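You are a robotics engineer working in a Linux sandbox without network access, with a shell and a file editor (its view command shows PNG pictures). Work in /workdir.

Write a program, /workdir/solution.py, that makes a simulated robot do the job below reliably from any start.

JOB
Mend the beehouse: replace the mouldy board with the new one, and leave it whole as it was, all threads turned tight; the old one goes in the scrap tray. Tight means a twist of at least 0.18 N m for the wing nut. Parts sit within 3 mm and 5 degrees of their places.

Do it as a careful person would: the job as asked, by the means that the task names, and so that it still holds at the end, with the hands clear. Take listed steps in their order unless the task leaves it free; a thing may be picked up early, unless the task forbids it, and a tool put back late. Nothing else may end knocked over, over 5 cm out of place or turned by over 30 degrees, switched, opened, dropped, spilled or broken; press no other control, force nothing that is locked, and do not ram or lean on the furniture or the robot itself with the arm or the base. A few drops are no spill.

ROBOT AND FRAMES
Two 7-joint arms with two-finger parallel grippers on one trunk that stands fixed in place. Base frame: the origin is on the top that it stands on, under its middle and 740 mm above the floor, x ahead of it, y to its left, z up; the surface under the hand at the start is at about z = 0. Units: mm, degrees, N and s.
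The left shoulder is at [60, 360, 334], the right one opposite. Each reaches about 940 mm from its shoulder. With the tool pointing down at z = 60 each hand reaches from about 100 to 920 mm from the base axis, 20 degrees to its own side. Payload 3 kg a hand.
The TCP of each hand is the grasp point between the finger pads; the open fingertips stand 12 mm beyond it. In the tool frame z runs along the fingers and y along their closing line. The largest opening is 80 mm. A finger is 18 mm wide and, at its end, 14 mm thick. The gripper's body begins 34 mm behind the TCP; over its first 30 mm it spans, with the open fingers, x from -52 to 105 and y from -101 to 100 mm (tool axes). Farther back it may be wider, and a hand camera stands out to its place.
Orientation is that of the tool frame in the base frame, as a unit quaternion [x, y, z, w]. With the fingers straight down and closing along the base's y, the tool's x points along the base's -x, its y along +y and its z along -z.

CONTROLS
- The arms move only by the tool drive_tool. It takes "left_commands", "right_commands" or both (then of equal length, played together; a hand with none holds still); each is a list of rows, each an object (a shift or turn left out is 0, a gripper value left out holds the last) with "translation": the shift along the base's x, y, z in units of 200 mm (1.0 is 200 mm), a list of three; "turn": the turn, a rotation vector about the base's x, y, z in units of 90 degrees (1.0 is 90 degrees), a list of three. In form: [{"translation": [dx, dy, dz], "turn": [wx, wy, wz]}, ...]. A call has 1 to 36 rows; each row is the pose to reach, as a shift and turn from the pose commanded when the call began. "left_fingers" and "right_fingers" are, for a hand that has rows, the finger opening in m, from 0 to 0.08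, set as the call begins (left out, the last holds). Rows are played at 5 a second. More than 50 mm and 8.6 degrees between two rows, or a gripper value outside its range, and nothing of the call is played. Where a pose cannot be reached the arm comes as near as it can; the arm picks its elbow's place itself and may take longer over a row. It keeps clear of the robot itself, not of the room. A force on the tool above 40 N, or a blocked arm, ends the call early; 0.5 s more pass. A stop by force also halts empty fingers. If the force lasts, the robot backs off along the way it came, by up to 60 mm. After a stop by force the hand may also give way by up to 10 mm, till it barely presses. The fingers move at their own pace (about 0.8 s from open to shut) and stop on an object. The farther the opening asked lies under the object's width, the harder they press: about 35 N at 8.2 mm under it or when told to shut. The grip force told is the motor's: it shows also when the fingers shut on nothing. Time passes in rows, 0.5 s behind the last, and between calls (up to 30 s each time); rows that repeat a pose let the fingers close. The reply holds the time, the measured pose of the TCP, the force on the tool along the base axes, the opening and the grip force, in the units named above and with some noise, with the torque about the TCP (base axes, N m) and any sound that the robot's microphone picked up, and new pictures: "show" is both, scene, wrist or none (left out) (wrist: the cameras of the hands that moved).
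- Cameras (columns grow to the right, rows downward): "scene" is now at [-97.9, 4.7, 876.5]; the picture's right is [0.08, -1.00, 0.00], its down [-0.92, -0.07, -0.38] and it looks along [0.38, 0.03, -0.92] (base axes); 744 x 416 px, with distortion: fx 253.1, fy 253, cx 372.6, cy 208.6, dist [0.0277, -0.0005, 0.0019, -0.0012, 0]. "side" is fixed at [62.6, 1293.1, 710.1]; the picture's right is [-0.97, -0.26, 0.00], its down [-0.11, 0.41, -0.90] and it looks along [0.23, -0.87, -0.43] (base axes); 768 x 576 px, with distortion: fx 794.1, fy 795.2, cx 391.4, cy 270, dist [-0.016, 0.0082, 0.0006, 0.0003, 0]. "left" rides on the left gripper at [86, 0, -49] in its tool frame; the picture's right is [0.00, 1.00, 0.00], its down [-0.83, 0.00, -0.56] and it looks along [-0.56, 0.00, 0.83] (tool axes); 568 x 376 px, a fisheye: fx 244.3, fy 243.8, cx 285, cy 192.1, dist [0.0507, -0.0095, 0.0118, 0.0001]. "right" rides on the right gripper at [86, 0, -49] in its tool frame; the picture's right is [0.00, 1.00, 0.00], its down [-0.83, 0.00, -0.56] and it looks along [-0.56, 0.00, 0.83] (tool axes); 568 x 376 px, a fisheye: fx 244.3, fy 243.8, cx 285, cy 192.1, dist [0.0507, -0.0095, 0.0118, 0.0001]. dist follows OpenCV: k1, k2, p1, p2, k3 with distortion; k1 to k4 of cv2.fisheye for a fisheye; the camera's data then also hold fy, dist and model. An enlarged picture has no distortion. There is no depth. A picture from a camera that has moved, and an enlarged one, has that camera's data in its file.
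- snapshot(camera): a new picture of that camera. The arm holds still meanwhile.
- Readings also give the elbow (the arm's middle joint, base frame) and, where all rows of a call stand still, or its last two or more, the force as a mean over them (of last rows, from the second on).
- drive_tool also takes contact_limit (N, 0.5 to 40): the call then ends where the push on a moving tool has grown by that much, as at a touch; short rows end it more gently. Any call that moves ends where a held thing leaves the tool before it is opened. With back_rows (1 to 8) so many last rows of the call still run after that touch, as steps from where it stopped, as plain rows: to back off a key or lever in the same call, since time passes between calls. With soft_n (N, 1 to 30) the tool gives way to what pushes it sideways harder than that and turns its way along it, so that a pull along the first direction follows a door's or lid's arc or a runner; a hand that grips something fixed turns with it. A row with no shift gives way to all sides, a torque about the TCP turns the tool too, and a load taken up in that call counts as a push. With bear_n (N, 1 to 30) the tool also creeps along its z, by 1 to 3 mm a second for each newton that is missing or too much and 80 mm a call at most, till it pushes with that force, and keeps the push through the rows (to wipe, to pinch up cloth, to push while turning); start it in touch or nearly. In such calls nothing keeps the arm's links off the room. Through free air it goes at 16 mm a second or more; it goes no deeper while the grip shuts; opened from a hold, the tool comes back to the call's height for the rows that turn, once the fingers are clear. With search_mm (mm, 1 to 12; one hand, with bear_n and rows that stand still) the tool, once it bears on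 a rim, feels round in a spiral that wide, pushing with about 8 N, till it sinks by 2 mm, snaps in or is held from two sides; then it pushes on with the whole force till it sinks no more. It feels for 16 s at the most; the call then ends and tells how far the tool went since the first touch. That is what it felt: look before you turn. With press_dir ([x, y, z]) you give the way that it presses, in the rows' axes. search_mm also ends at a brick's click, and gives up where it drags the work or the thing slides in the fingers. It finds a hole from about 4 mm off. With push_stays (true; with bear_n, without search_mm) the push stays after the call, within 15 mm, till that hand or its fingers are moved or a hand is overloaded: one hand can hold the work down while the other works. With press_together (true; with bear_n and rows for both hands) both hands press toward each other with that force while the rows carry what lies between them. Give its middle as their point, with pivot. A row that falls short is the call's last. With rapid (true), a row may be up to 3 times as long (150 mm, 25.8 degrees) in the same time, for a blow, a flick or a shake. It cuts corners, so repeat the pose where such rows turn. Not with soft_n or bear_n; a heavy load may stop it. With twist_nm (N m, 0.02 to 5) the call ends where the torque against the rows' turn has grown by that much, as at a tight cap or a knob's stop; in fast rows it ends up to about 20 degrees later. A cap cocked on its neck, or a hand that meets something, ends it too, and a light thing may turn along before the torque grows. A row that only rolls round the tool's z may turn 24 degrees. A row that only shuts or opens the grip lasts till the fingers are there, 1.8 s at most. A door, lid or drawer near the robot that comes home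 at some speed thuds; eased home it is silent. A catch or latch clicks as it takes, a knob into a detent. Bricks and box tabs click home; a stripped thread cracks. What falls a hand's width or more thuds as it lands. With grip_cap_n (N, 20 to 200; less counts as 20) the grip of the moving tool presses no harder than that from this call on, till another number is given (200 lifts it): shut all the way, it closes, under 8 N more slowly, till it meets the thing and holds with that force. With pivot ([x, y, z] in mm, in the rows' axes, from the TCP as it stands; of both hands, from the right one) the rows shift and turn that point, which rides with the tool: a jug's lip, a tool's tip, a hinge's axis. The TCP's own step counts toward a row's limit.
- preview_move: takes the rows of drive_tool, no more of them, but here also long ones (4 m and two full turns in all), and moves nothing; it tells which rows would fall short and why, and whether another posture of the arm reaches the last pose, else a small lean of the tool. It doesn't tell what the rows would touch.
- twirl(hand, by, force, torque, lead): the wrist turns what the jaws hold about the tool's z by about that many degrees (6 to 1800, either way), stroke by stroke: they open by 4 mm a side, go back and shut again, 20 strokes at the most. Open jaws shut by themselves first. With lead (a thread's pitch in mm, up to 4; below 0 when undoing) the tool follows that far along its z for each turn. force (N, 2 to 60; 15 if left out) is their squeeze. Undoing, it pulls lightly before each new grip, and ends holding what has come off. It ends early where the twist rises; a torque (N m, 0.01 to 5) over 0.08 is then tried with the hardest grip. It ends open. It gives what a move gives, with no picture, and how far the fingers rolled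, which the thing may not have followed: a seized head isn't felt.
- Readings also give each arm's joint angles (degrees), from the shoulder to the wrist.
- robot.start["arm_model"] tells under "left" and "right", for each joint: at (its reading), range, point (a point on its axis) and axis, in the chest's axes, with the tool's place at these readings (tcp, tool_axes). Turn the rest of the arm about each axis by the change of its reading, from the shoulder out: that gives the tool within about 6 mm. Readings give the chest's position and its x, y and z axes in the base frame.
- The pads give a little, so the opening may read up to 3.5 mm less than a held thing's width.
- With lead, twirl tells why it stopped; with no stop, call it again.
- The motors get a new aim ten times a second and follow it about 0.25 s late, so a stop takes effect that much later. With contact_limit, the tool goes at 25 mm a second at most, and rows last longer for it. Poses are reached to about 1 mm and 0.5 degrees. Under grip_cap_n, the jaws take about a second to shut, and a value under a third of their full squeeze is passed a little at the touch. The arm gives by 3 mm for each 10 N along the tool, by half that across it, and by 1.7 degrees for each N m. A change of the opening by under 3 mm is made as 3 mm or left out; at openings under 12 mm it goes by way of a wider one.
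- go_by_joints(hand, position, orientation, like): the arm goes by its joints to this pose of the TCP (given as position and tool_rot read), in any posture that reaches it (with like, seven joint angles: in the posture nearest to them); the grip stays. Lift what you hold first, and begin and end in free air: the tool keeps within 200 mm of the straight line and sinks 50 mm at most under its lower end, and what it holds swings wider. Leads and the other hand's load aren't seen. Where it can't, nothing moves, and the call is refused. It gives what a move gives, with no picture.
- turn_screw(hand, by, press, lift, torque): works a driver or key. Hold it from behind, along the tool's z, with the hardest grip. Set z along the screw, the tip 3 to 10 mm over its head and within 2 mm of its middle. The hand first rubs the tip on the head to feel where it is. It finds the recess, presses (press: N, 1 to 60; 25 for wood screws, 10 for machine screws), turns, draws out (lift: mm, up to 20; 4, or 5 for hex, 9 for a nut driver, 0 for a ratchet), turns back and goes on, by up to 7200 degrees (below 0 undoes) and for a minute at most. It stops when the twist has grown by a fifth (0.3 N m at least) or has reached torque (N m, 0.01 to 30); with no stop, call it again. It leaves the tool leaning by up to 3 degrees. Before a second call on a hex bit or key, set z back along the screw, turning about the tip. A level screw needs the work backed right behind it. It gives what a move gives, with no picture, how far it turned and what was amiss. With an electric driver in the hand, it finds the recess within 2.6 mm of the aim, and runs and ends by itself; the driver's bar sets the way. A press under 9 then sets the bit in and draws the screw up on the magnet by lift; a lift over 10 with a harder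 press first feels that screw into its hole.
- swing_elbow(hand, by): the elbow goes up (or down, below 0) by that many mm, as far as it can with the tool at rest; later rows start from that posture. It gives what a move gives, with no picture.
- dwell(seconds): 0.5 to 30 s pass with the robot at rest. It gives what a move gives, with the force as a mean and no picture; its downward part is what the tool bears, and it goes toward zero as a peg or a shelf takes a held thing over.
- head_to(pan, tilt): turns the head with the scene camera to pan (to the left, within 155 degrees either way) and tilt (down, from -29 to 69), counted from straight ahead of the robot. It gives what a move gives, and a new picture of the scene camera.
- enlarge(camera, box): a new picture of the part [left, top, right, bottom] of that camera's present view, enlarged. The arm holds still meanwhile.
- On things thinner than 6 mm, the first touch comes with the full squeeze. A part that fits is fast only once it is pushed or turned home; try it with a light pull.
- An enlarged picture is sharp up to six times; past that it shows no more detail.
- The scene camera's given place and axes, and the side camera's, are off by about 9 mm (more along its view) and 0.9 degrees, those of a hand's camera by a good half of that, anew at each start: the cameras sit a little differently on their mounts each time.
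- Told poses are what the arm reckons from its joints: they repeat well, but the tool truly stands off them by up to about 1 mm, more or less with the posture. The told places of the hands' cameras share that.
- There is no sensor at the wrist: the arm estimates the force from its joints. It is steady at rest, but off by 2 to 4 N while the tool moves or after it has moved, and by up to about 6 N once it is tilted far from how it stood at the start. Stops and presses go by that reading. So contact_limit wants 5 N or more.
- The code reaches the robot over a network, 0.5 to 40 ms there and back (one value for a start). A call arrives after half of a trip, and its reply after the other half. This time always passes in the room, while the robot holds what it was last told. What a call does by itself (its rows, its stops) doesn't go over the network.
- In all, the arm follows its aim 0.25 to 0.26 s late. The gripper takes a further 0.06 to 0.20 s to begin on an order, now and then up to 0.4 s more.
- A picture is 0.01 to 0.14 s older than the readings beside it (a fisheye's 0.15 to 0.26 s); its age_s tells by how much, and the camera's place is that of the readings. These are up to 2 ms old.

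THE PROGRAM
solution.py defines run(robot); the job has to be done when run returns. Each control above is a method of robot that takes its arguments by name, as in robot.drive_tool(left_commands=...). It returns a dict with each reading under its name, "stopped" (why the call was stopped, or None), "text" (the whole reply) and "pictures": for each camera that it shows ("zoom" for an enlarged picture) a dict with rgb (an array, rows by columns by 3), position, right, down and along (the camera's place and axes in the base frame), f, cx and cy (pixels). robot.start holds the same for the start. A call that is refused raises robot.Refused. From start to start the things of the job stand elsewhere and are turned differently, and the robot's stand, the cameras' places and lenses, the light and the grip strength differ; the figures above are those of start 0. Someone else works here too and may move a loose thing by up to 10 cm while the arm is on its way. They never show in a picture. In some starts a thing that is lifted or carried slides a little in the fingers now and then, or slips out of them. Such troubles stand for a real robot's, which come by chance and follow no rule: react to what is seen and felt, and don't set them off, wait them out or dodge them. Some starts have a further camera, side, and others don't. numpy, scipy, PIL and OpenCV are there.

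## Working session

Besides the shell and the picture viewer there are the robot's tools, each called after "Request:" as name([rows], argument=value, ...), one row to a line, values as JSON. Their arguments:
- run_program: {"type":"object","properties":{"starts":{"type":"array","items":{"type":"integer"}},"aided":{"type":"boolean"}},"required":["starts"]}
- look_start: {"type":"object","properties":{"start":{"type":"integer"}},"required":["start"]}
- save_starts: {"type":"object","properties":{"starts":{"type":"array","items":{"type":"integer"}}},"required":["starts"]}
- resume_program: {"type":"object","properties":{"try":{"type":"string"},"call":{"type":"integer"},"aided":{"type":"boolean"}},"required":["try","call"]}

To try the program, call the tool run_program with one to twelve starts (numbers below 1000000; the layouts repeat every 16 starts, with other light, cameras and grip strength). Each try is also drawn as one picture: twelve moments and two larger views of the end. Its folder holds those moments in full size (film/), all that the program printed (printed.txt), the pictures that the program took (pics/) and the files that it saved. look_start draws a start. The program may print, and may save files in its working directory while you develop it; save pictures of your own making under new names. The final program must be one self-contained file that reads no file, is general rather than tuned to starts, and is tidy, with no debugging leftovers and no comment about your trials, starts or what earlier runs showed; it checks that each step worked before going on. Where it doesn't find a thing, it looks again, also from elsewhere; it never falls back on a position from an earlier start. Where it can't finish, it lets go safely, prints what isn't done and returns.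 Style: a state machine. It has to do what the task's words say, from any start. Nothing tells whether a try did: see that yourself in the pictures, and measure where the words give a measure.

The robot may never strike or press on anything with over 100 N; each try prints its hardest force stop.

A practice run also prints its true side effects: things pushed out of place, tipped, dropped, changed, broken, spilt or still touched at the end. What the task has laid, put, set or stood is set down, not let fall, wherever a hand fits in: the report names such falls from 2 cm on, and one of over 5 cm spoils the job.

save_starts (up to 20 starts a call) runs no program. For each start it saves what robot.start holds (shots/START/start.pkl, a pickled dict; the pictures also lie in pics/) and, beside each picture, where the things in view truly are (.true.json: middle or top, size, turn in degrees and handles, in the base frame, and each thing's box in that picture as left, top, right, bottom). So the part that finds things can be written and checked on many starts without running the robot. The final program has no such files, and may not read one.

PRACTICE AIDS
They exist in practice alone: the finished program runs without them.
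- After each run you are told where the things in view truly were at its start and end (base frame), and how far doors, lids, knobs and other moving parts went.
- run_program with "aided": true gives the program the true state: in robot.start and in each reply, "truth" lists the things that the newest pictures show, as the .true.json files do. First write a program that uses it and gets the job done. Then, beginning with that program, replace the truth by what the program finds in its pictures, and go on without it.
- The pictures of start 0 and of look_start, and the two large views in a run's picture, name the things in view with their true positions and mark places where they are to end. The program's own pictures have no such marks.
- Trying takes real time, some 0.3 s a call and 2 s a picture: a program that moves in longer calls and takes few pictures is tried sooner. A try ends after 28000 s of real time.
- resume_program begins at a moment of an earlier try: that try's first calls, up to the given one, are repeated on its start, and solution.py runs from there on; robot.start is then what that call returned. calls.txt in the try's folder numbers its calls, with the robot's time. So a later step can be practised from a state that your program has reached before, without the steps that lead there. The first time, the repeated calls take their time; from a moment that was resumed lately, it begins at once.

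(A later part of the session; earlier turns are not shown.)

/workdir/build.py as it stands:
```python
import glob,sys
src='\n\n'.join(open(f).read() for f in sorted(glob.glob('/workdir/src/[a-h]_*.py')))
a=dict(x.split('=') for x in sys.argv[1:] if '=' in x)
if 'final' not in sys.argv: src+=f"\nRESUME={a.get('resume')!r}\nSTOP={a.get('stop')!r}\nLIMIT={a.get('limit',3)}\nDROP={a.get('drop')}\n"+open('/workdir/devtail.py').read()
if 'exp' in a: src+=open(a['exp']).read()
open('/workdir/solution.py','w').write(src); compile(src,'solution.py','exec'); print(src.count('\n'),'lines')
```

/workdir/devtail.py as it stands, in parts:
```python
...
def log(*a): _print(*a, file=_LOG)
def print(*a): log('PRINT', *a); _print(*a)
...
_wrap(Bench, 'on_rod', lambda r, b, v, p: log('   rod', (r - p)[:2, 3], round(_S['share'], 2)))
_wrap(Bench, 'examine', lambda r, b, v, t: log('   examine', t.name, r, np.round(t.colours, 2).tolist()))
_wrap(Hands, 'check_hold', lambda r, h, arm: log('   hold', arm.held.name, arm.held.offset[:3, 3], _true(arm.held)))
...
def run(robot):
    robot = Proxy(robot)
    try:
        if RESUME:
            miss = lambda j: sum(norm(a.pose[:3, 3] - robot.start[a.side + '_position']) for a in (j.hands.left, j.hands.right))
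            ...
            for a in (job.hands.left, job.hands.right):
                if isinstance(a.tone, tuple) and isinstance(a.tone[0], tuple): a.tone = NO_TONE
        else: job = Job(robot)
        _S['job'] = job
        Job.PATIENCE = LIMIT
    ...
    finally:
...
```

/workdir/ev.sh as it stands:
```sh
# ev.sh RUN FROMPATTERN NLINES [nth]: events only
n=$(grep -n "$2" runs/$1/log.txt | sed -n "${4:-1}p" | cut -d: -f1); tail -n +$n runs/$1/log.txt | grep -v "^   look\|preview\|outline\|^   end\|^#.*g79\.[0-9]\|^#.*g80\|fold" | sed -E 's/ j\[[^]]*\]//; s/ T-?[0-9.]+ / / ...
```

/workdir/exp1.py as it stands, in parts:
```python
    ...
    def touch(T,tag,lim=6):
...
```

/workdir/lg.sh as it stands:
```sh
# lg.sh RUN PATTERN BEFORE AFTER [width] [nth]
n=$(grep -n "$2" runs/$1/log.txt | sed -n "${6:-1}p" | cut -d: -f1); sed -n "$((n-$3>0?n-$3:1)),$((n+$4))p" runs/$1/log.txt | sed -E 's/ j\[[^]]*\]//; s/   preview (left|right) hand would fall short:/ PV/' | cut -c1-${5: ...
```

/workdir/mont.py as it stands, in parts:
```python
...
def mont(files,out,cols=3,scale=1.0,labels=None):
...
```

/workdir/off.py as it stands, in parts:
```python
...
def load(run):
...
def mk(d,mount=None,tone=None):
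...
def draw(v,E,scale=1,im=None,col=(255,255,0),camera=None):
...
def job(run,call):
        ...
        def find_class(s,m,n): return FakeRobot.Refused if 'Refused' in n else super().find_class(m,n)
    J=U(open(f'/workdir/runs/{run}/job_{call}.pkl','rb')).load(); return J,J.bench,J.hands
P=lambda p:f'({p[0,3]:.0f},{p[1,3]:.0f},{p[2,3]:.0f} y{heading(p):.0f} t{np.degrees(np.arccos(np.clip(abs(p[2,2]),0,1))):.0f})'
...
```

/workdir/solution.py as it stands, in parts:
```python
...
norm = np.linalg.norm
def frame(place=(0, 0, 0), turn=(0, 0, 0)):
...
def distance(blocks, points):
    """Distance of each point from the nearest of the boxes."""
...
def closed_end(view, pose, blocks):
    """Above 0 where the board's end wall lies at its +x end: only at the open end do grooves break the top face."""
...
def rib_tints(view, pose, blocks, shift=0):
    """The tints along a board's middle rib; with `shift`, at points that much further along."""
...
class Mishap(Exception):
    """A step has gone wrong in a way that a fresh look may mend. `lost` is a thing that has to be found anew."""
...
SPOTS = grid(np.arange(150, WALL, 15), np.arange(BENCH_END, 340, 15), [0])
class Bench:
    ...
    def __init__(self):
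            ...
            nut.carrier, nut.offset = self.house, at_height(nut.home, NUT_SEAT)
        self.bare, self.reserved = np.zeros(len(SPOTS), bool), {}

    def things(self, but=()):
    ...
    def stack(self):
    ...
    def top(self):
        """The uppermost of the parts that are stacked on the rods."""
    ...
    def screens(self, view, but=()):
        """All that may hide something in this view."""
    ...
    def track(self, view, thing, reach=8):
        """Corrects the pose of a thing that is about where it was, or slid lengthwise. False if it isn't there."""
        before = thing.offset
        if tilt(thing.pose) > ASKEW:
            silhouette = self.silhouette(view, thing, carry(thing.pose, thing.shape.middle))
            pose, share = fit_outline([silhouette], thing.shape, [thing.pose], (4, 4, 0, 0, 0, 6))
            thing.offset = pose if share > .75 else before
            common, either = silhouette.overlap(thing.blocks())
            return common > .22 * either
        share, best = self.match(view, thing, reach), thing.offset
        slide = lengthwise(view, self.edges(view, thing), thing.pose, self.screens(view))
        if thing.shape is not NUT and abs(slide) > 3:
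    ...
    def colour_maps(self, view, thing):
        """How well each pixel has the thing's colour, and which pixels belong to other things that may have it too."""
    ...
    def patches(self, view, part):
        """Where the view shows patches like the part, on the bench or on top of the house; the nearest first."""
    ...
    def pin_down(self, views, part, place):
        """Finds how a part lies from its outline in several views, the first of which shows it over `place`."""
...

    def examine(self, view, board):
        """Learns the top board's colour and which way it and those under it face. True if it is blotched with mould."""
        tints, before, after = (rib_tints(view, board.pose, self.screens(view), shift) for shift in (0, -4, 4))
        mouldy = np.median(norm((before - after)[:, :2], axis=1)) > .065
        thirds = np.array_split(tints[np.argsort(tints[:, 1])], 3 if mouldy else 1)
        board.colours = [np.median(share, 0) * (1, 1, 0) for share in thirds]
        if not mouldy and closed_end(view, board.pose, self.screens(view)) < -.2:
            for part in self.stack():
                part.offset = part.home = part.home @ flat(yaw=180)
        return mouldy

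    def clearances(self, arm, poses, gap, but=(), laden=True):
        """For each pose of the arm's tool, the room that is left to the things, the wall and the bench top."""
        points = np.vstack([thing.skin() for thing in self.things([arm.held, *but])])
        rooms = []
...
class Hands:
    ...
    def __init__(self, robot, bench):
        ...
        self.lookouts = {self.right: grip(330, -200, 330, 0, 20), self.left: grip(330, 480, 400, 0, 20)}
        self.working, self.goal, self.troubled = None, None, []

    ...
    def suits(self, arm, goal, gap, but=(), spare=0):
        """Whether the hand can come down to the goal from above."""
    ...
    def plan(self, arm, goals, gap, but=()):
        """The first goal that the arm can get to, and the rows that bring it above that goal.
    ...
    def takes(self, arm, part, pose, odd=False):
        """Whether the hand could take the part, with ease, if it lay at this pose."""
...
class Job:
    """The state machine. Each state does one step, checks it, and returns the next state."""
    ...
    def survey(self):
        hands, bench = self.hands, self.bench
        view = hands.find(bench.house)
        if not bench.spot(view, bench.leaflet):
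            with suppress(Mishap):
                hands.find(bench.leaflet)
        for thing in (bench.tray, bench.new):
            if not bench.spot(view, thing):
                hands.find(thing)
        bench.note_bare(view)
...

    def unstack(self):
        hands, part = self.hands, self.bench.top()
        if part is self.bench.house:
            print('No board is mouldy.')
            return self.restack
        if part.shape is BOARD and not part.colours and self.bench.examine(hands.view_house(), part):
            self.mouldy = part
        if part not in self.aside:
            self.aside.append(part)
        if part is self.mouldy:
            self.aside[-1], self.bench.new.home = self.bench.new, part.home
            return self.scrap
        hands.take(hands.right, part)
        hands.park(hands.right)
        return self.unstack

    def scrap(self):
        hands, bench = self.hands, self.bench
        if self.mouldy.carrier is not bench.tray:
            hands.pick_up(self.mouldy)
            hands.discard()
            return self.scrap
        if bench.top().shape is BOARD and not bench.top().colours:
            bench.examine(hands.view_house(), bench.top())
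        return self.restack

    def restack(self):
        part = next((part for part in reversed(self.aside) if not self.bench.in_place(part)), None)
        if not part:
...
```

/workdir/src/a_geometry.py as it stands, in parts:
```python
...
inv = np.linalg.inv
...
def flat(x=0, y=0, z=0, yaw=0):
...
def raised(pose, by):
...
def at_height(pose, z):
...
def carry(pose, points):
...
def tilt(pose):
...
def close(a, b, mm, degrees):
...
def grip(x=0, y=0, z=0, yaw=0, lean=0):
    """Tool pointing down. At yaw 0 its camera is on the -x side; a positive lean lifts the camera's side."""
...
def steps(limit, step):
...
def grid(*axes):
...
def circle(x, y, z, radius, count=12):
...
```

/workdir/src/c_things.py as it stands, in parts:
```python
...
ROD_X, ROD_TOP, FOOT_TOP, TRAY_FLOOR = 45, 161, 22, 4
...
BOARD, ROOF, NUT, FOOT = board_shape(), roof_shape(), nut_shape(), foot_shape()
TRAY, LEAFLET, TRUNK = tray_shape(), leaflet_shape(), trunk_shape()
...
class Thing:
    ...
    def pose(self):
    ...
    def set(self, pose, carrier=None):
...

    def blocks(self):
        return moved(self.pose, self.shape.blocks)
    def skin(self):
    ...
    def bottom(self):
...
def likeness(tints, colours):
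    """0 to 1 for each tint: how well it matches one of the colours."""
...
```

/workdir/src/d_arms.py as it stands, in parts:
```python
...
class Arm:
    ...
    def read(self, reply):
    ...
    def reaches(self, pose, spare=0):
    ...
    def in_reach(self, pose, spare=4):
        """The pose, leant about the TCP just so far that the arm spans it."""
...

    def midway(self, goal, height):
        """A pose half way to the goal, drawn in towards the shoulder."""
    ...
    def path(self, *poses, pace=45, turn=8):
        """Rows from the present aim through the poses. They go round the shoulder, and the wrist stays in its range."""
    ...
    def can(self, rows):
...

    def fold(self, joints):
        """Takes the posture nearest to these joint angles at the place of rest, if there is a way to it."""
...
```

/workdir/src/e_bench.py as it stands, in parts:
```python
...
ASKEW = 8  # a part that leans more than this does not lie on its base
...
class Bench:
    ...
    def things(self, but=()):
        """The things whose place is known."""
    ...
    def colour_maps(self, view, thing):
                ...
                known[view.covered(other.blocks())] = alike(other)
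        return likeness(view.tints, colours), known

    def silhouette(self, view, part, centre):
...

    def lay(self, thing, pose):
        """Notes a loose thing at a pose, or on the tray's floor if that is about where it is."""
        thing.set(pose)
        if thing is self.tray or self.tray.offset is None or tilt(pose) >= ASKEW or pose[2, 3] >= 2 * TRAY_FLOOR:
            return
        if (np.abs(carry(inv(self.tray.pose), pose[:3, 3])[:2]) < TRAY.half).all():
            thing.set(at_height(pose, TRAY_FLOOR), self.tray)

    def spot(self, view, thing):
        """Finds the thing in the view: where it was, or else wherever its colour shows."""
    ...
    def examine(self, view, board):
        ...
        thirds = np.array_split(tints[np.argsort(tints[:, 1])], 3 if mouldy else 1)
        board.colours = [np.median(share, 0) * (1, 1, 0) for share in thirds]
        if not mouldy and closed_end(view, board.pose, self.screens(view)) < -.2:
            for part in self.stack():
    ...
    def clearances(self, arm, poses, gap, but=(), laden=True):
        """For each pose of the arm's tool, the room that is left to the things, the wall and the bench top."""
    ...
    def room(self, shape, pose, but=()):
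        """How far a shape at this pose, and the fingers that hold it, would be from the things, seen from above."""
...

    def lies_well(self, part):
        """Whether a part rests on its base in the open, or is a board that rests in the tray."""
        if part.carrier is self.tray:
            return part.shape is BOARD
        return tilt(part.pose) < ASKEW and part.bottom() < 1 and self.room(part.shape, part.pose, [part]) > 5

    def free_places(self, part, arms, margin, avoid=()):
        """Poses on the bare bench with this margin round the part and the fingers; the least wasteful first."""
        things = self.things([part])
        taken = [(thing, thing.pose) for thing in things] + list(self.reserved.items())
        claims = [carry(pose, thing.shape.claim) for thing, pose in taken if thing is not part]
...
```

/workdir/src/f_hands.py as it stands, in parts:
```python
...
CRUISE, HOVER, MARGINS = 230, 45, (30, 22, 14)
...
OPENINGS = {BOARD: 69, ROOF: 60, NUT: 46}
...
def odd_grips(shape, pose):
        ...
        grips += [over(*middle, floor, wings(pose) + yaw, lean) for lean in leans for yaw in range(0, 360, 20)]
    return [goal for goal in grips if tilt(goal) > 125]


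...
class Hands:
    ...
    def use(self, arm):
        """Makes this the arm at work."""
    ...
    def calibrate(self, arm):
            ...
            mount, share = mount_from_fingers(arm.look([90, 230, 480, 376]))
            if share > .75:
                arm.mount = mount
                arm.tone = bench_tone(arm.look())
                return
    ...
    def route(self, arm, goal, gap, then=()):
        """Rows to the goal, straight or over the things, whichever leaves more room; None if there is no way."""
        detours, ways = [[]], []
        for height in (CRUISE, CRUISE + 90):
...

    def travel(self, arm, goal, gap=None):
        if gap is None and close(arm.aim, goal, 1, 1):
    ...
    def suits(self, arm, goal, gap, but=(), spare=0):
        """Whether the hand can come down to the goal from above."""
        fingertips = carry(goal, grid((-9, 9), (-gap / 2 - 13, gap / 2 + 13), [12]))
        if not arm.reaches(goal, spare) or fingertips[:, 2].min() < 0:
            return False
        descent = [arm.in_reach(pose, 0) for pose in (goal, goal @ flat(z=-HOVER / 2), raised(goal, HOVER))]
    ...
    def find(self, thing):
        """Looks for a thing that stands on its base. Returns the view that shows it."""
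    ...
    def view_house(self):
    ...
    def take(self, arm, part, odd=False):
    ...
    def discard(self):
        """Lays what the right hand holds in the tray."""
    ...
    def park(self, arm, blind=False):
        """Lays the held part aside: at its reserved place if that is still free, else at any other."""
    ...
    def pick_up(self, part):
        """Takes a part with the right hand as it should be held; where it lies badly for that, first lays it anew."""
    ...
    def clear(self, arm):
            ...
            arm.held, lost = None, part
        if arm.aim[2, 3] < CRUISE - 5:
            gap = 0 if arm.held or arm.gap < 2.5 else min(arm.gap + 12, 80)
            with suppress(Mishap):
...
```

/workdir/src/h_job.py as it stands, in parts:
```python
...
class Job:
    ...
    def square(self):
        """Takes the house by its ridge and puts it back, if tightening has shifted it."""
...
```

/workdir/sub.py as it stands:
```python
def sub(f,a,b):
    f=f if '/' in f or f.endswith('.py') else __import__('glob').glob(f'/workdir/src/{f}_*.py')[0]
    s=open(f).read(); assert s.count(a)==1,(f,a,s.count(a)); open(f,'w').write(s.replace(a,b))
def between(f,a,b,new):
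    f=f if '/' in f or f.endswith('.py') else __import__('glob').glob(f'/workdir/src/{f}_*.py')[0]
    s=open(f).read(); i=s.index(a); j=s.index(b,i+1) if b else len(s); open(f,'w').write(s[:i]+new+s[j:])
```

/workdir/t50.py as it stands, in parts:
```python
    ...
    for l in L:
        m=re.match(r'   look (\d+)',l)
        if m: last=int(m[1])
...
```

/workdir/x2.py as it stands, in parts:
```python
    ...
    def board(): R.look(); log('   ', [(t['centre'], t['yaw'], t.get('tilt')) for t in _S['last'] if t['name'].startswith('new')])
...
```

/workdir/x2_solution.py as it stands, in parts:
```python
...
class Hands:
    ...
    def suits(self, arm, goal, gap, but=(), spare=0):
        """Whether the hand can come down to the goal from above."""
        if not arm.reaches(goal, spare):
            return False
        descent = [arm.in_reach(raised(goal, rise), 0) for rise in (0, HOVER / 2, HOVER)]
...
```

View /workdir/v/a.png

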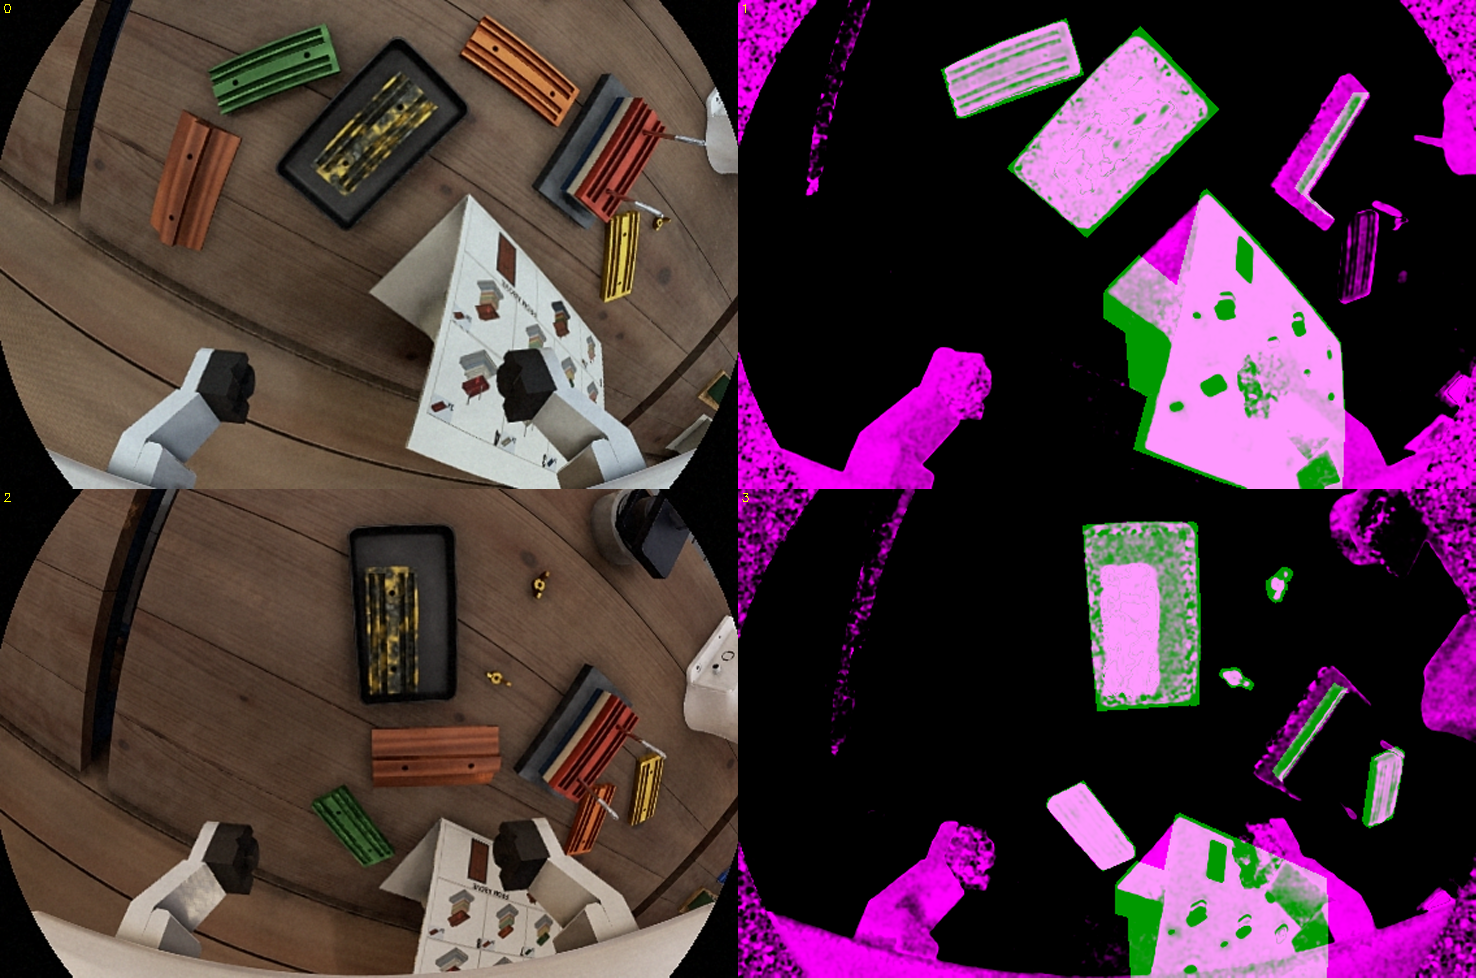

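```bash
cd /workdir && cat > t55.py <<'E'
from off import *
J,b,h=job('035_start65',206)
arm=h.left; goal=arm.rest
for height in (CRUISE, CRUISE + 90):
    up, down = ([arm.in_reach(at_height(pose, height))] * bool(pose[2, 3] < height) for pose in (arm.aim, goal))
    for det in (up + down, up + [arm.midway(goal, height + 20)] + down):
        rows=arm.path(*det,goal,pace=14); r=b.clearances(arm,rows,80); i=r.argmin(); print([P(p) for p in det],r.min().round(1),P(rows[i]),r[:3],r[-1])
print(P(b.leaflet.pose))
for run in ('020_start0','021_start16','024_start32','029_start48'):
    import subprocess; print(run,subprocess.run(f"grep -A8 'bring right  scrap\\|scrap tray True' runs/{run}/log.txt | grep '^#' | tail -2 | cut -c1-110",shell=True,capture_output=True,text=True).stdout)
J,b,h=job('035_start57',356)
im=np.zeros((500,400,3),np.uint8)
for t in b.things():
    for x,y,z in t.skin(): cv2.circle(im,(int((x+50)/2),int((500-y)/2)),1,(0,255,255) if t is b.new else (0,0,255) if t.shape is NUT else (0,200,0) if t.shape is BOARD else (0,120,255) if t.shape is ROOF else (200,200,200),-1)
cv2.imwrite('v/a.png',im)
E
python t55.py; ./ev.sh 035_start57 "DROP roof" 200 | grep -v "^#\|track\|fit\|hold\|lower\|seek" | head -50 | tr '\n' ';'
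```

```text
[] -131.2 (739,237,329 y-70 t4) [12.92  3.55 -5.5 ] 234.5115477365208
['(488,401,250 y-40 t0)'] -25.2 (635,41,236 y-106 t4) [16.85 11.43  6.39] 234.5115477365208
['(604,-166,320 y-134 t6)'] -131.1 (739,241,389 y-69 t4) [22.63 22.63 22.63] 234.5115477365208
['(604,-166,320 y-134 t6)', '(488,401,340 y-40 t0)'] -25.2 (635,41,326 y-106 t4) [22.63 22.63 22.63] 234.5115477365208
(580,156,0 y-0 t0)
020_start0 
021_start16 #24 fold [46.5, -3.2, -99.2, 90.2, -3.3, 88.9, 2.4]
#26 52.5 r n27 [271.3 112.9 210.5] 0 F[-1 1 2] T-0.04 g80.0 j[49 5 17 132 -2 43 67]  

024_start32 #198 404.3 r n11 [218.8 -80.7 18.3] -166 F[0 1 0] T0.08 g57.6 j[60 17 -2 166 -9 -2 -127] row 11 (right changed
#199 406.7 r n6 [218.8 -81.3 63.0] -166 F[-1 2 -0] T-0.19 g69.5 j[53 5 6 169 -5 7 -130]  

029_start48 #230 451.5 r n16 [218.0 -81.6 18.3] -164 F[1 -0 -0] T0.02 g57.4 j[53 18 -3 163 -46 -1 -100] row 13 (right chan
#231 453.4 r n6 [217.8 -80.8 62.5] -164 F[1 0 -1] T0.04 g69.4 j[28 6 26 168 -23 7 -119]  

DROP roof [232.4 68.7 183.5 0.3];PRINT Mishap: dropped on purpose;== recover at call 278;> clear right;> trace roof;> relay roof;> seize left roof ;> bring left ;> set_down left ;== unstack at call 299;> view_house; examine board 6 False [[0.61, -0.45, 0.0]];> seize right board 6 ;> bring right ;> set_down right ;== unstack at call 319;> view_house; examine board 5 False [[-0.7, -0.34, -0.0]];> seize right board 5 ;> bring right ;> set_down right ;== unstack at call 336;> view_house; examine board 4 True [[-0.06, -0.32, 0.0], [-0.2, -0.05, -0.0], [-0.24, 0.1, -0.0]];== scrap at call 339;> seize right board 4 ;> bring right scrap tray;> set_down right ;== scrap at call 353;> view_house; examine board 3 False [[0.78, 0.02, 0.0]];== restack at call 356;> relay new board;> drag new board;PRINT Mishap: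 no hand can get at the new board;== recover at call 356;> clear right;> trace new board;> locate new board; patches [130.8 194.8]; PIN new board True [103.7 193.7 0.0 -177.4] tilt0 err[-0.3 -1.3 0.0 0.6] tilt0;== restack at call 385;> relay new board;> drag new board;PRINT Mishap: no hand can get at the new board;== recover at call 385;> clear right;> trace new board;> locate new board; patches [132.3 194.8];
```

View /workdir/v/a.png

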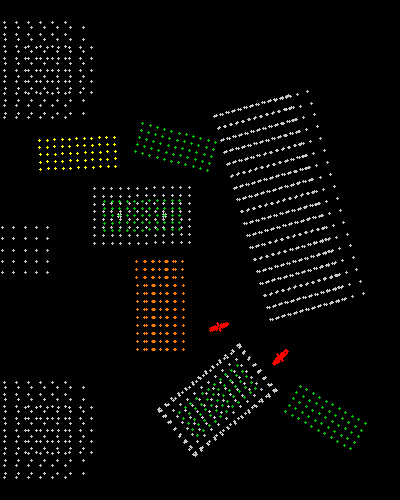

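```bash
cd /workdir && grep -h "examine board 4 True" runs/0{24,29,35}_*/log.txt | cut -c25- | tr -d '[]' | awk -F, '{printf "%s %s |%s %s |%s %s\n",$1,$2,$4,$5,$7,$8}' | paste - - - ; grep -l "locate board 4" runs/*/log.txt; cat > e.py <<'E'
from sub import *
sub('f',"""        fingertips = carry(goal, grid((-9, 9), (-gap / 2 - 13, gap / 2 + 13), [12]))
        if not arm.reaches(goal, spare) or fingertips[:, 2].min() < 0:
""","""        if not arm.reaches(goal, spare):
""")
sub('f',"""    return [goal for goal in grips if tilt(goal) > 125]
""","""    fingertips = grid((-9, 9), steps(OPENINGS[shape] / 2 + 13, OPENINGS[shape] + 26), [12])
    return [goal for goal in grips if tilt(goal) > 125 and carry(goal, fingertips)[:, 2].min() > 0]
""")
between('d',"    def midway(","    def blocks(",'''    def drawn_in(self, goal, height, share):
        """A pose this share of the way to the goal, but at an easy distance from the shoulder."""
        bearing, roll = ((1 - share) * angle(self.aim) + share * angle(goal) for angle in (self.bearing, self.roll))
        return flat(*self.shoulder[:2], height, bearing) @ grip(430, 0, 0, roll - 45 * self.sign)

''')
between('f',"        detours, ways = [[]], []","    def travel(",'''        plain, wide = [[]], []
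        for height in (CRUISE, CRUISE + 90):
            up, down = ([arm.in_reach(at_height(pose, height))] * bool(pose[2, 3] < height) for pose in (arm.aim, goal))
            first, middle, last = (arm.drawn_in(goal, height + 20, share) for share in (0, .5, 1))
            plain += [up + down, up + [middle] + down]
            wide += [up + [first, last] + down, [first, last] + down]
        for detours in (plain, wide):
            ways = []
            for poses in (detour + [goal] for detour in detours):
                rooms = self.bench.clearances(arm, arm.path(*poses, pace=14), gap)
                if rooms[-1] > 1 and np.trim_zeros(rooms > 1, 'f').all():
                    ways.append((np.square(np.maximum(28 - rooms, 0)).sum() + len(rooms), poses))
            for _, poses in sorted(ways, key=lambda way: way[0]):
                if arm.can(arm.path(*poses, *then)):
                    return arm.path(*poses) + [goal] * 2

''')
sub('d','''    def fold(self''','''    def raise_elbow(self):
        """Brings an elbow that has swung aside back to where it leaves the arm most freedom."""
        with suppress(self.robot.Refused):
            self.read(self.robot.swing_elbow(hand=self.side, by=300))
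            self.aim = self.pose

    def fold(self''')
E
python e.py; python t55.py >/dev/null 2>&1; sed -i 's/arm.midway(goal, height + 20)/arm.drawn_in(goal, height + 20,.5)/' t55.py; python - <<'E'
from off import *
J,b,h=job('035_start65',206); t=time.time()
r=h.route(h.left,h.left.rest,80); print(len(r),time.time()-t,b.clearances(h.left,r,80).min())
E
grep -n "swing_elbow" -r runs/*/calls.txt | head -3; grep -l swing_elbow *.py
```

```text
-0.09  -0.3 | -0.19  -0.04 | -0.23  0.1	-0.08  -0.33 | -0.18  -0.08 | -0.22  0.08	-0.08  -0.31 | -0.14  -0.14 | -0.19  0.03
-0.08  -0.31 | -0.19  -0.06 | -0.24  0.1	-0.09  -0.32 | -0.19  -0.09 | -0.24  0.08	-0.08  -0.33 | -0.19  -0.07 | -0.24  0.08
-0.07  -0.32 | -0.16  -0.12 | -0.21  0.06	-0.09  -0.26 | -0.2  -0.07 | -0.25  0.11	-0.08  -0.32 | -0.18  -0.07 | -0.23  0.08
-0.08  -0.31 | -0.18  -0.09 | -0.23  0.08	-0.08  -0.38 | -0.14  -0.15 | -0.17  -0.01	-0.05  -0.37 | -0.15  -0.12 | -0.21  0.04
-0.11  -0.26 | -0.16  -0.1 | -0.23  0.07	-0.03  -0.36 | -0.18  -0.1 | -0.23  0.07	-0.08  -0.3 | -0.19  -0.03 | -0.24  0.12
-0.09  -0.29 | -0.14  -0.15 | -0.2  0.04	-0.06  -0.34 | -0.14  -0.14 | -0.19  0.02	-0.08  -0.31 | -0.14  -0.15 | -0.19  -0.01
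-0.09  -0.32 | -0.19  -0.08 | -0.24  0.08	-0.07  -0.3 | -0.18  -0.1 | -0.24  0.07	-0.13  -0.33 | -0.15  -0.16 | -0.2  -0.02
-0.06  -0.32 | -0.15  -0.1 | -0.21  0.07	-0.06  -0.32 | -0.2  -0.05 | -0.24  0.1	-0.07  -0.32 | -0.16  -0.11 | -0.22  0.06
-0.07  -0.34 | -0.15  -0.15 | -0.21  0.01	-0.08  -0.31 | -0.19  -0.08 | -0.23  0.09	-0.09  -0.29 | -0.18  -0.06 | -0.23  0.09
-0.07  -0.31 | -0.19  -0.07 | -0.24  0.09	-0.11  -0.28 | -0.21  -0.05 | -0.25  0.11	-0.14  -0.3 | -0.17  -0.13 | -0.2  0.01
-0.07  -0.32 | -0.19  -0.06 | -0.24  0.11	-0.04  -0.34 | -0.14  -0.14 | -0.2  0.03	-0.06  -0.33 | -0.14  -0.11 | -0.21  0.05
runs/029_start45/log.txt
runs/035_start63/log.txt
runs/035_start65/log.txt
runs/035_start67/log.txt
41 1.0547549724578857 22.632217592330562
e.py
```

```bash
cd /workdir && cat > e.py <<'E'
from sub import *
sub('e',"""        board.colours = [np.median(share, 0) * (1, 1, 0) for share in thirds]
""","""        board.colours = [np.median(share, 0) * (1, 1, 0) for share in thirds[:2]]  # the last third is plain grey
""")
sub('e',"""        return likeness(view.tints, colours), known
""","""        match = likeness(view.tints, colours)
        if len(colours) > 1:
            blotch = int(12 * view.picture['f'] / view.eye[2]) | 1
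            match = cv2.morphologyEx(cv2.blur(match, (3, 3)), cv2.MORPH_CLOSE, np.ones((blotch, blotch), np.uint8))
        return match, known
""")
between('e',"    def lay(self","    def spot(",'''    def lay(self, thing, pose):
        """Notes a loose thing at a pose, or on the tray's floor if that is about where it is."""
        thing.set(pose)
        level = min(tilt(pose), 180 - tilt(pose)) < ASKEW
        if level and thing is not self.tray and self.tray.offset is not None and thing.bottom() < 2 * TRAY_FLOOR:
            if (np.abs(carry(inv(self.tray.pose), pose[:3, 3])[:2]) < TRAY.half).all():
                thing.set(raised(pose, TRAY_FLOOR - thing.bottom()), self.tray)

''')
between('e',"    def lies_well(","    def free_places(",'''    def lies_well(self, part):
        """Whether a part rests on its base in the open and in no other's place, or is a board in the tray."""
        if part.carrier is self.tray:
            return part.shape is BOARD and (tilt(part.pose) < ASKEW or self.new.home is not None and part in self.boards
                                            and close(part.home, self.new.home, 1, 180))
        spoilt = any(self.room(other.shape, place, [other]) < 10 < self.room(other.shape, place, [other, part])
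                     for other, place in self.reserved.items() if other is not part)
        return tilt(part.pose) < ASKEW and part.bottom() < 1 and self.room(part.shape, part.pose, [part]) > 5 > 5 * spoilt

''')
sub('f',"""        if arm.aim[2, 3] < CRUISE - 5:
            gap""","""        arm.raise_elbow()
        if arm.aim[2, 3] < CRUISE - 5:
            gap""")
E
python e.py; grep -n "mouldy" src/*.py | cut -c1-140
```

```text
src/a_geometry.py:1:"""Mends the beehouse: the mouldy board goes in the scrap tray and the new one takes its place.
src/e_bench.py:211:        mouldy = np.median(norm((before - after)[:, :2], axis=1)) > .065
src/e_bench.py:212:        thirds = np.array_split(tints[np.argsort(tints[:, 1])], 3 if mouldy else 1)
src/e_bench.py:214:        if not mouldy and closed_end(view, board.pose, self.screens(view)) < -.2:
src/e_bench.py:217:        return mouldy
src/h_job.py:13:        self.origin = self.mouldy = None
src/h_job.py:70:            print('No board is mouldy.')
src/h_job.py:73:            self.mouldy = part
src/h_job.py:76:        if part is self.mouldy:
src/h_job.py:85:        if self.mouldy.carrier is not bench.tray:
src/h_job.py:86:            hands.pick_up(self.mouldy)
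src/h_job.py:139:        if self.mouldy:
src/h_job.py:140:            self.hands.find(self.mouldy)
src/h_job.py:141:            if self.mouldy.carrier is not self.bench.tray:
src/h_job.py:166:        if not self.mouldy:
src/h_job.py:167:            undone.append('the mouldy board is not replaced')
src/h_job.py:168:        elif self.mouldy.carrier is not bench.tray:
src/h_job.py:169:            undone.append('the mouldy board is not in the tray')
```

```bash
cd /workdir && cat > e.py <<'E'
from sub import *
import re
between('e',"    def lies_well(","    def free_places(",'''    def lies_well(self, part):
        """Whether a part rests on its base, in the open and in no other's place; or is a board that may stay in the tray."""
        if part.carrier is self.tray:
            return part is self.mouldy or (part.shape is BOARD and tilt(part.pose) < ASKEW)
        claim = cKDTree(carry(part.pose, part.shape.claim))
        rooms = [claim.query(carry(place, other.shape.claim))[0].min() - 5
                 for other, place in self.reserved.items() if other is not part]
        rooms.append(self.room(part.shape, part.pose, [part]))
        return tilt(part.pose) < ASKEW and part.bottom() < 1 and min(rooms) > 5

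''')
sub('e','''"""Whether a part rests on its base, in the open and in no other's place; or is a board that may stay in the tray."""''','''"""Whether a part rests on its base, in the open and in no other's place; or is a board in the tray."""''')
sub('e',"""        self.bare, self.reserved = np.zeros(len(SPOTS), bool), {}
""","""        self.bare, self.reserved, self.mouldy = np.zeros(len(SPOTS), bool), {}, None
""")
sub('e',"        if len(colours) > 1:\n","        if thing is self.mouldy:\n")
sub('e',"""            thing.offset = pose if share > .75 else before
""","""            if share > .75:
                thing.set(pose, thing.carrier)
""")
sub('e',"""        before = thing.offset
        if tilt(thing.pose) > ASKEW:""","""        if tilt(thing.pose) > ASKEW:""")
sub('e',"""        share, best = self.match(view, thing, reach), thing.offset
""","""        before, share, best = thing.offset, self.match(view, thing, reach), thing.offset
""")
between('e',"    def examine(","    def clearances(",'''    def examine(self, view, board):
        """Learns the top board's colour, whether it is blotched with mould, and which way the boards face."""
        tints, before, after = (rib_tints(view, board.pose, self.screens(view), shift) for shift in (0, -4, 4))
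        if np.median(norm((before - after)[:, :2], axis=1)) > .065:
            yellow, olive, _ = np.array_split(tints[np.argsort(tints[:, 1])], 3)
            board.colours = [np.median(blotches, 0) * (1, 1, 0) for blotches in (yellow, olive)]
            self.mouldy = self.mouldy or board
            return
        board.colours = [np.median(tints, 0) * (1, 1, 0)]
        if closed_end(view, board.pose, self.screens(view)) < -.2:
            for part in self.stack():
                part.offset = part.home = part.home @ flat(yaw=180)

''')
sub('h',"self.origin = self.mouldy = None","self.origin = None")
between('h',"    def unstack(","    def restack(",'''    def unstack(self):
        hands, bench, part = self.hands, self.bench, self.bench.top()
        if part is bench.house:
            print('No board is mouldy.')
            return self.restack
        if part.shape is BOARD and not part.colours:
            bench.examine(hands.view_house(), part)
        if part is bench.mouldy:
            bench.new.home = part.home
            self.aside.append(bench.new)
            return self.scrap
        if part not in self.aside:
            self.aside.append(part)
        hands.take(hands.right, part)
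        hands.park(hands.right)
        return self.unstack

    def scrap(self):
        hands, bench = self.hands, self.bench
        if bench.mouldy.carrier is not bench.tray:
            hands.pick_up(bench.mouldy)
            hands.discard()
            return self.scrap
        if bench.top().shape is BOARD and not bench.top().colours:
            bench.examine(hands.view_house(), bench.top())
        return self.restack

''')
sub('h',"""        if self.mouldy:
            self.hands.find(self.mouldy)
            if self.mouldy.carrier is not self.bench.tray:
                return self.scrap
        self.hands.use(self.hands.right)
        self.hands.travel(self.hands.right, self.hands.right.rest)
""","""        hands, bench = self.hands, self.bench
        if bench.mouldy:
            hands.find(bench.mouldy)
            if bench.mouldy.carrier is not bench.tray:
                return self.scrap
        hands.use(hands.right)
        hands.travel(hands.right, hands.right.rest)
""")
sub('h',"        if not self.mouldy:","        if not bench.mouldy:")
sub('h',"        elif self.mouldy.carrier","        elif bench.mouldy.carrier")
sub('/workdir/devtail.py',"t.name, r, np.round(t.colours","t.name, b.mouldy is t, np.round(t.colours")
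sub('/workdir/devtail.py',"""        else: job = Job(robot)
""","""            if not hasattr(job.bench, 'mouldy'):
                job.bench.mouldy = job.mouldy
                if job.mouldy: job.mouldy.colours = job.mouldy.colours[:2]
        else: job = Job(robot)
""")
sub('/workdir/off.py',"""load(); return J,J.bench,J.hands""","""load()
    if not hasattr(J.bench,'mouldy'):
        J.bench.mouldy=J.mouldy
        if J.mouldy: J.mouldy.colours=J.mouldy.colours[:2]
    return J,J.bench,J.hands""")
E
python e.py; python build.py final; awk 'length>120' solution.py; grep -l "> drag" runs/*/log.txt | tr '\n' ' '; for r in 024_start41 022_start25 021_start25; do [ -d runs/$r ] && ./lg.sh $r "> drag" 0 14 110; done; sed -n '/    def drag/,/    def draw/p' src/f_hands.py
```

```text
1876 lines
runs/013_start9/log.txt runs/016_start9/log.txt runs/019_start9/log.txt runs/021_start17/log.txt runs/021_start24/log.txt runs/021_start25/log.txt runs/023_start29/log.txt runs/023_start30/log.txt runs/024_start35/log.txt runs/024_start41/log.txt runs/029_start51/log.txt runs/035_start57/log.txt runs/035_start63/log.txt runs/035_start67/log.txt > drag new board
#176 359.4 r n23 [157.6 211.3 73.1] 122 F[-1 -1 2] T-0.16 g0.0  
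   look 34 #177
   end -1.52
   track new board True 0.99,1.09 [104.8 194.6 0.0 -177.8] err[0.8 -0.4 0.0 0.2] tilt0
#178 361.8 r n3 [157.3 210.3 41.5] 122 F[-2 0 3] T-0.09 g0.0  
#179 363.4 r n5 [157.8 210.9 28.4] 122 F[-1 -0 2] T-0.07 g0.0 row 5 (right changed by as much as was asked; th
#180 371.1 r n36 [235.1 237.8 28.3] 122 F[-5 1 9] T-0.15 g0.0  
#181 373.1 r n7 [247.1 241.1 28.3] 122 F[-4 2 9] T-0.10 g0.0  
#182 374.8 r n6 [247.3 240.8 86.7] 122 F[-1 1 -0] T-0.14 g0.0  
> find new board
 PV row 6 (row 6: the arm would meet the other arm; short by 12.0 mm and 2.0 degrees; no clear posture reaches
 PV row 10 (row 10: the arm would meet the other arm; short by 10.0 mm and 4.0 degrees; no clear posture reach
 PV row 12 (row 12: the arm would meet the other arm; short by 5.0 mm and 3.0 degrees; no clear posture reache
#187 379.4 r n18 [190.8 267.4 330.1] 79 F[-2 -1 1] T-0.12 g80.0  
> drag new board
#175 342.5 r n23 [156.7 210.2 72.5] 122 F[1 2 0] T0.00 g0.0  
   look 33 #176
   end -1.95
   track new board True 0.78,0.88 [104.8 194.4 0.0 -177.8] err[0.8 -0.6 0.0 0.2] tilt0
#177 344.4 r n3 [157.2 211.0 42.2] 122 F[0 -0 2] T0.03 g0.0  
#178 346.0 r n5 [158.0 210.6 28.0] 122 F[-0 -0 2] T0.03 g0.0 row 5 (right changed by as much as was asked; the
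#179 353.7 r n36 [226.1 259.6 28.0] 122 F[-2 -2 8] T0.05 g0.0  
#180 356.7 r n12 [247.3 271.2 28.1] 122 F[-2 -1 6] T0.01 g0.0  
#181 358.4 r n6 [247.8 271.0 86.6] 122 F[2 0 -1] T-0.01 g0.0  
> find new board
 PV row 5, 6 (row 5: the arm would meet the other arm; short by 33.0 mm and 6.0 degrees; no clear posture reac
 PV row 9, 10 (row 9: the arm would meet the other arm; short by 9.0 mm and 3.0 degrees; no clear posture reac
 PV row 16 (row 16: the arm would meet the other arm; short by 38.0 mm and 4.0 degrees; no clear posture reach
#186 363.0 r n18 [259.8 0.2 400.2] -0 F[2 1 0] T-0.04 g79.7  
    def drag(self, part):
        """Draws a part that no hand can grip into the open, with the shut fingertips on its top."""
        bench, top = self.bench, part.shape.height + 12
        others, skin = [box for thing in bench.things([part]) for box in thing.blocks()], part.skin()
        least = np.clip(distance(others, skin).min() - 2, 2, 12)
        touches = [(arm, arm.in_reach(part.pose @ grip(*np.multiply(part.shape.half, spot), top, yaw), 12))
                   for arm in (self.right, self.left) for yaw in range(0, 360, 20)
                   for spot in ((.7, 0), (-.7, 0), (.7, .5), (.7, -.5), (-.7, .5), (-.7, -.5))]
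        touches = [(arm, goal) for arm, goal in touches if goal[2, 2] < -.8 and self.suits(arm, goal, 0, [part])]
        touches.sort(key=lambda touch: (touch[1][2, 2].round(1), abs(touch[0].roll(touch[1]))))
        for shift in sorted(grid(steps(210, 30), steps(210, 30), [0]), key=norm):
            way = [frame(shift * share) for share in np.linspace(1 / 6, 1, 6)]
            end = way[-1] @ part.pose
            rooms = (distance(others, carry(step, skin)).min() for step in way)
            if norm(shift) < 55 or end[0, 3] < 150 or min(rooms) < least:
                continue
            if not (self.takes(self.right, part, end) or self.takes(self.left, part, end, True)):
                continue
            for arm in (self.right, self.left):
                goals = (goal for hand, goal in touches if hand is arm and shift @ (goal - part.pose)[:3, 3] > 0
                         and all(self.suits(arm, step @ goal, 0, [part]) for step in way))
                goal, rows = self.plan(arm, goals, 0, [part])
                if rows and arm.can(rows + [goal] + [step @ goal for step in way]):
                    return self.draw(arm, part, goal, rows, shift)
        raise Mishap(f'no hand can get at the {part.name}', part)

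    def draw(self, arm, part, goal, rows, shift):
```

```bash
cd /workdir && cat > e.py <<'E'
from sub import *
sub('e',"""        before, share, best = thing.offset, self.match(view, thing, reach), thing.offset
""","""        before = thing.offset
        share, best = self.match(view, thing, reach), thing.offset
""")
between('f',"    def drag(","    def draw(",'''    def lanes(self, part):
        """The free ways, shortest first and as rows of shifts, along which a part can slide to where a hand takes it."""
        others, skin = [box for thing in self.bench.things([part]) for box in thing.blocks()], part.skin()
        least = np.clip(distance(others, skin).min() - 2, 2, 12)
        for shift in sorted(grid(steps(210, 30), steps(210, 30), [0]), key=norm):
            lane, end = [frame(shift * share) for share in np.linspace(1 / 6, 1, 6)], frame(shift) @ part.pose
            if norm(shift) > 55 and end[0, 3] > 150 and all(distance(others, carry(step, skin)).min() >= least
                                                            for step in lane):
                if self.takes(self.right, part, end) or self.takes(self.left, part, end, True):
                    yield lane

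    def drag(self, part):
        """Draws a part that no hand can grip into the open, with the shut fingertips on its top."""
        top = part.shape.height + 12
        touches = [(arm, arm.in_reach(part.pose @ grip(*np.multiply(part.shape.half, spot), top, yaw), 12))
                   for arm in (self.right, self.left) for yaw in range(0, 360, 20)
                   for spot in ((.7, 0), (-.7, 0), (.7, .5), (.7, -.5), (-.7, .5), (-.7, -.5))]
        touches = [(arm, goal) for arm, goal in touches if goal[2, 2] < -.8 and self.suits(arm, goal, 0, [part])]
        touches.sort(key=lambda touch: (touch[1][2, 2].round(1), abs(touch[0].roll(touch[1]))))
        pulls = ((arm, goal, lane) for lane in self.lanes(part) for arm, goal in touches
                 if lane[-1][:3, 3] @ (goal - part.pose)[:3, 3] > 0
                 and all(self.suits(arm, step @ goal, 0, [part]) for step in lane))
        for arm, goal, lane in islice(pulls, 25):
            rows = self.plan(arm, [goal], 0, [part])[1]
            if rows and arm.can(rows + [goal] + [step @ goal for step in lane]):
                return self.draw(arm, part, goal, rows, lane[-1][:3, 3])
        raise Mishap(f'no hand can get at the {part.name}', part)

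''')
sub('f','"""The free ways, shortest first and as rows of shifts, along which a part can slide to where a hand takes it."""','"""The free ways, as rows of shifts, along which a part can slide to where a hand takes it; shortest first."""')
E
python e.py; python build.py final; awk 'length>120' solution.py; ls runs/024_start41 runs/021_start25 | grep job | tr '\n' ' '; cat > t56.py <<'E'
from off import *
for run,call in (('024_start41',174),('021_start25',173),('035_start57',356)):
    import os
    cs=sorted(int(f[4:-4]) for f in os.listdir(f'runs/{run}') if f.startswith('job_')); call=max(c for c in cs if c<=call+1)
    try: J,b,h=job(run,call)
    except Exception as e: print(run,e); continue
    if run.endswith('57'): b.boards[4].set(flat(620,-120,0,0))
    h.use=lambda a:None; h.draw=lambda arm,part,goal,rows,shift:print(run,call,arm.side,P(goal),shift,time.time()-t); t=time.time()
    if not hasattr(h,'troubled'): h.troubled=[]
    h.drag(b.new)
# mouldy in the tray
ims=[]
for run,call,ks,xy in (('035_start63',194,(37,),(434,-148)),('035_start67',235,(45,),(307,-220)),('035_start65',0,(),0)):
    if not ks: continue
    J,b,h=job(run,call); D=load(run); t=b.mouldy; h.right.held=None; t.set(flat(*xy))
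    for k in ks:
        v=mk(D[k]); m,kn=b.colour_maps(v,t); ims.append((np.dstack([m,kn*.6,m])*255).astype(np.uint8)); ps=b.patches(v,t); print(ps)
        print(b.pin_down([v],t,ps[0]),P(t.pose),tilt(t.pose),t.carrier and t.carrier.name,b.lies_well(t),[(q['centre'],q['yaw']) for q in D[k]['truth'] if 'mould' in q['name']])
for run in ('035_start65','029_start45'):
    L=open(f'runs/{run}/log.txt').read(); i=L.index('> locate board 4'); call=int(re.findall(r'== recover at call (\d+)',L[:i])[-1]) if (re:=__import__('re')) else 0
    ks=[int(k) for k in re.findall(r'look (\d+)',L[i:L.index('PIN',i)])]; J,b,h=job(run,call); D=load(run); t=b.mouldy; t.set(flat(*t.pose[:2,3])); h.right.held=None
    V=[mk(D[k]) for k in ks]; V=[V[0]]+[v for v in V[1:] if v.picture.get('model')!='fisheye']; ps=b.patches(V[0],t); print(ps)
    print(b.pin_down(V,t,ps[0]),P(t.pose),tilt(t.pose),[(q['centre'],q['yaw'],q['tilt']) for q in D[ks[-1]]['truth'] if 'mould' in q['name']])
    for v in V[:2]: m,kn=b.colour_maps(v,t); ims.append((np.dstack([m,kn*.6,m])*255).astype(np.uint8))
mont(ims,'v/a.png',3,.9)
E
python t56.py
```

```text
1879 lines
job_0.pkl job_104.pkl job_118.pkl job_12.pkl job_135.pkl job_152.pkl job_155.pkl job_172.pkl job_199.pkl job_210.pkl job_229.pkl job_248.pkl job_270.pkl job_289.pkl job_442.pkl job_58.pkl job_620.pkl job_635.pkl job_0.pkl job_105.pkl job_119.pkl job_13.pkl job_136.pkl job_153.pkl job_156.pkl job_170.pkl job_173.pkl job_209.pkl job_228.pkl job_247.pkl job_266.pkl job_428.pkl job_59.pkl job_608.pkl job_623.pkl 024_start41 173 right (157,211,28 y122 t0) [60. 30.  0.] 1.962629795074463
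021_start25 172 right (157,211,28 y122 t0) [60. 30.  0.] 1.883470058441162
035_start57 356 right (157,210,28 y122 t0) [60. 30.  0.] 1.8766205310821533
[array([ 435.41, -148.23,   10.  ]), array([518.28,  -8.41,  10.  ]), array([381.96, 304.83,  10.  ])]
True (432,-151,35 y167 t14) 165.5805937273465 None False [([434.0, -147.0, 12.0], -104.0)]
[array([ 301.45, -196.17,   10.  ])]
True (301,-202,47 y-142 t31) 149.3739986784086 None False [([301.0, -193.0, 12.0], 121.0)]
[array([290.93,  36.43,  10.  ])]
True (290,34,24 y66 t0) 8.537736462515939e-07 [([289.0, 33.0, 29.0], -24.0, 6)]
[array([257.38,  32.01, 161.  ]), array([270.14,  -5.67,  10.  ]), array([346.83, 386.8 ,  10.  ])]
True (264,-5,27 y-153 t8) 171.93307009704696 [([266.0, -4.0, 19.0], 117.0, 172)]
```

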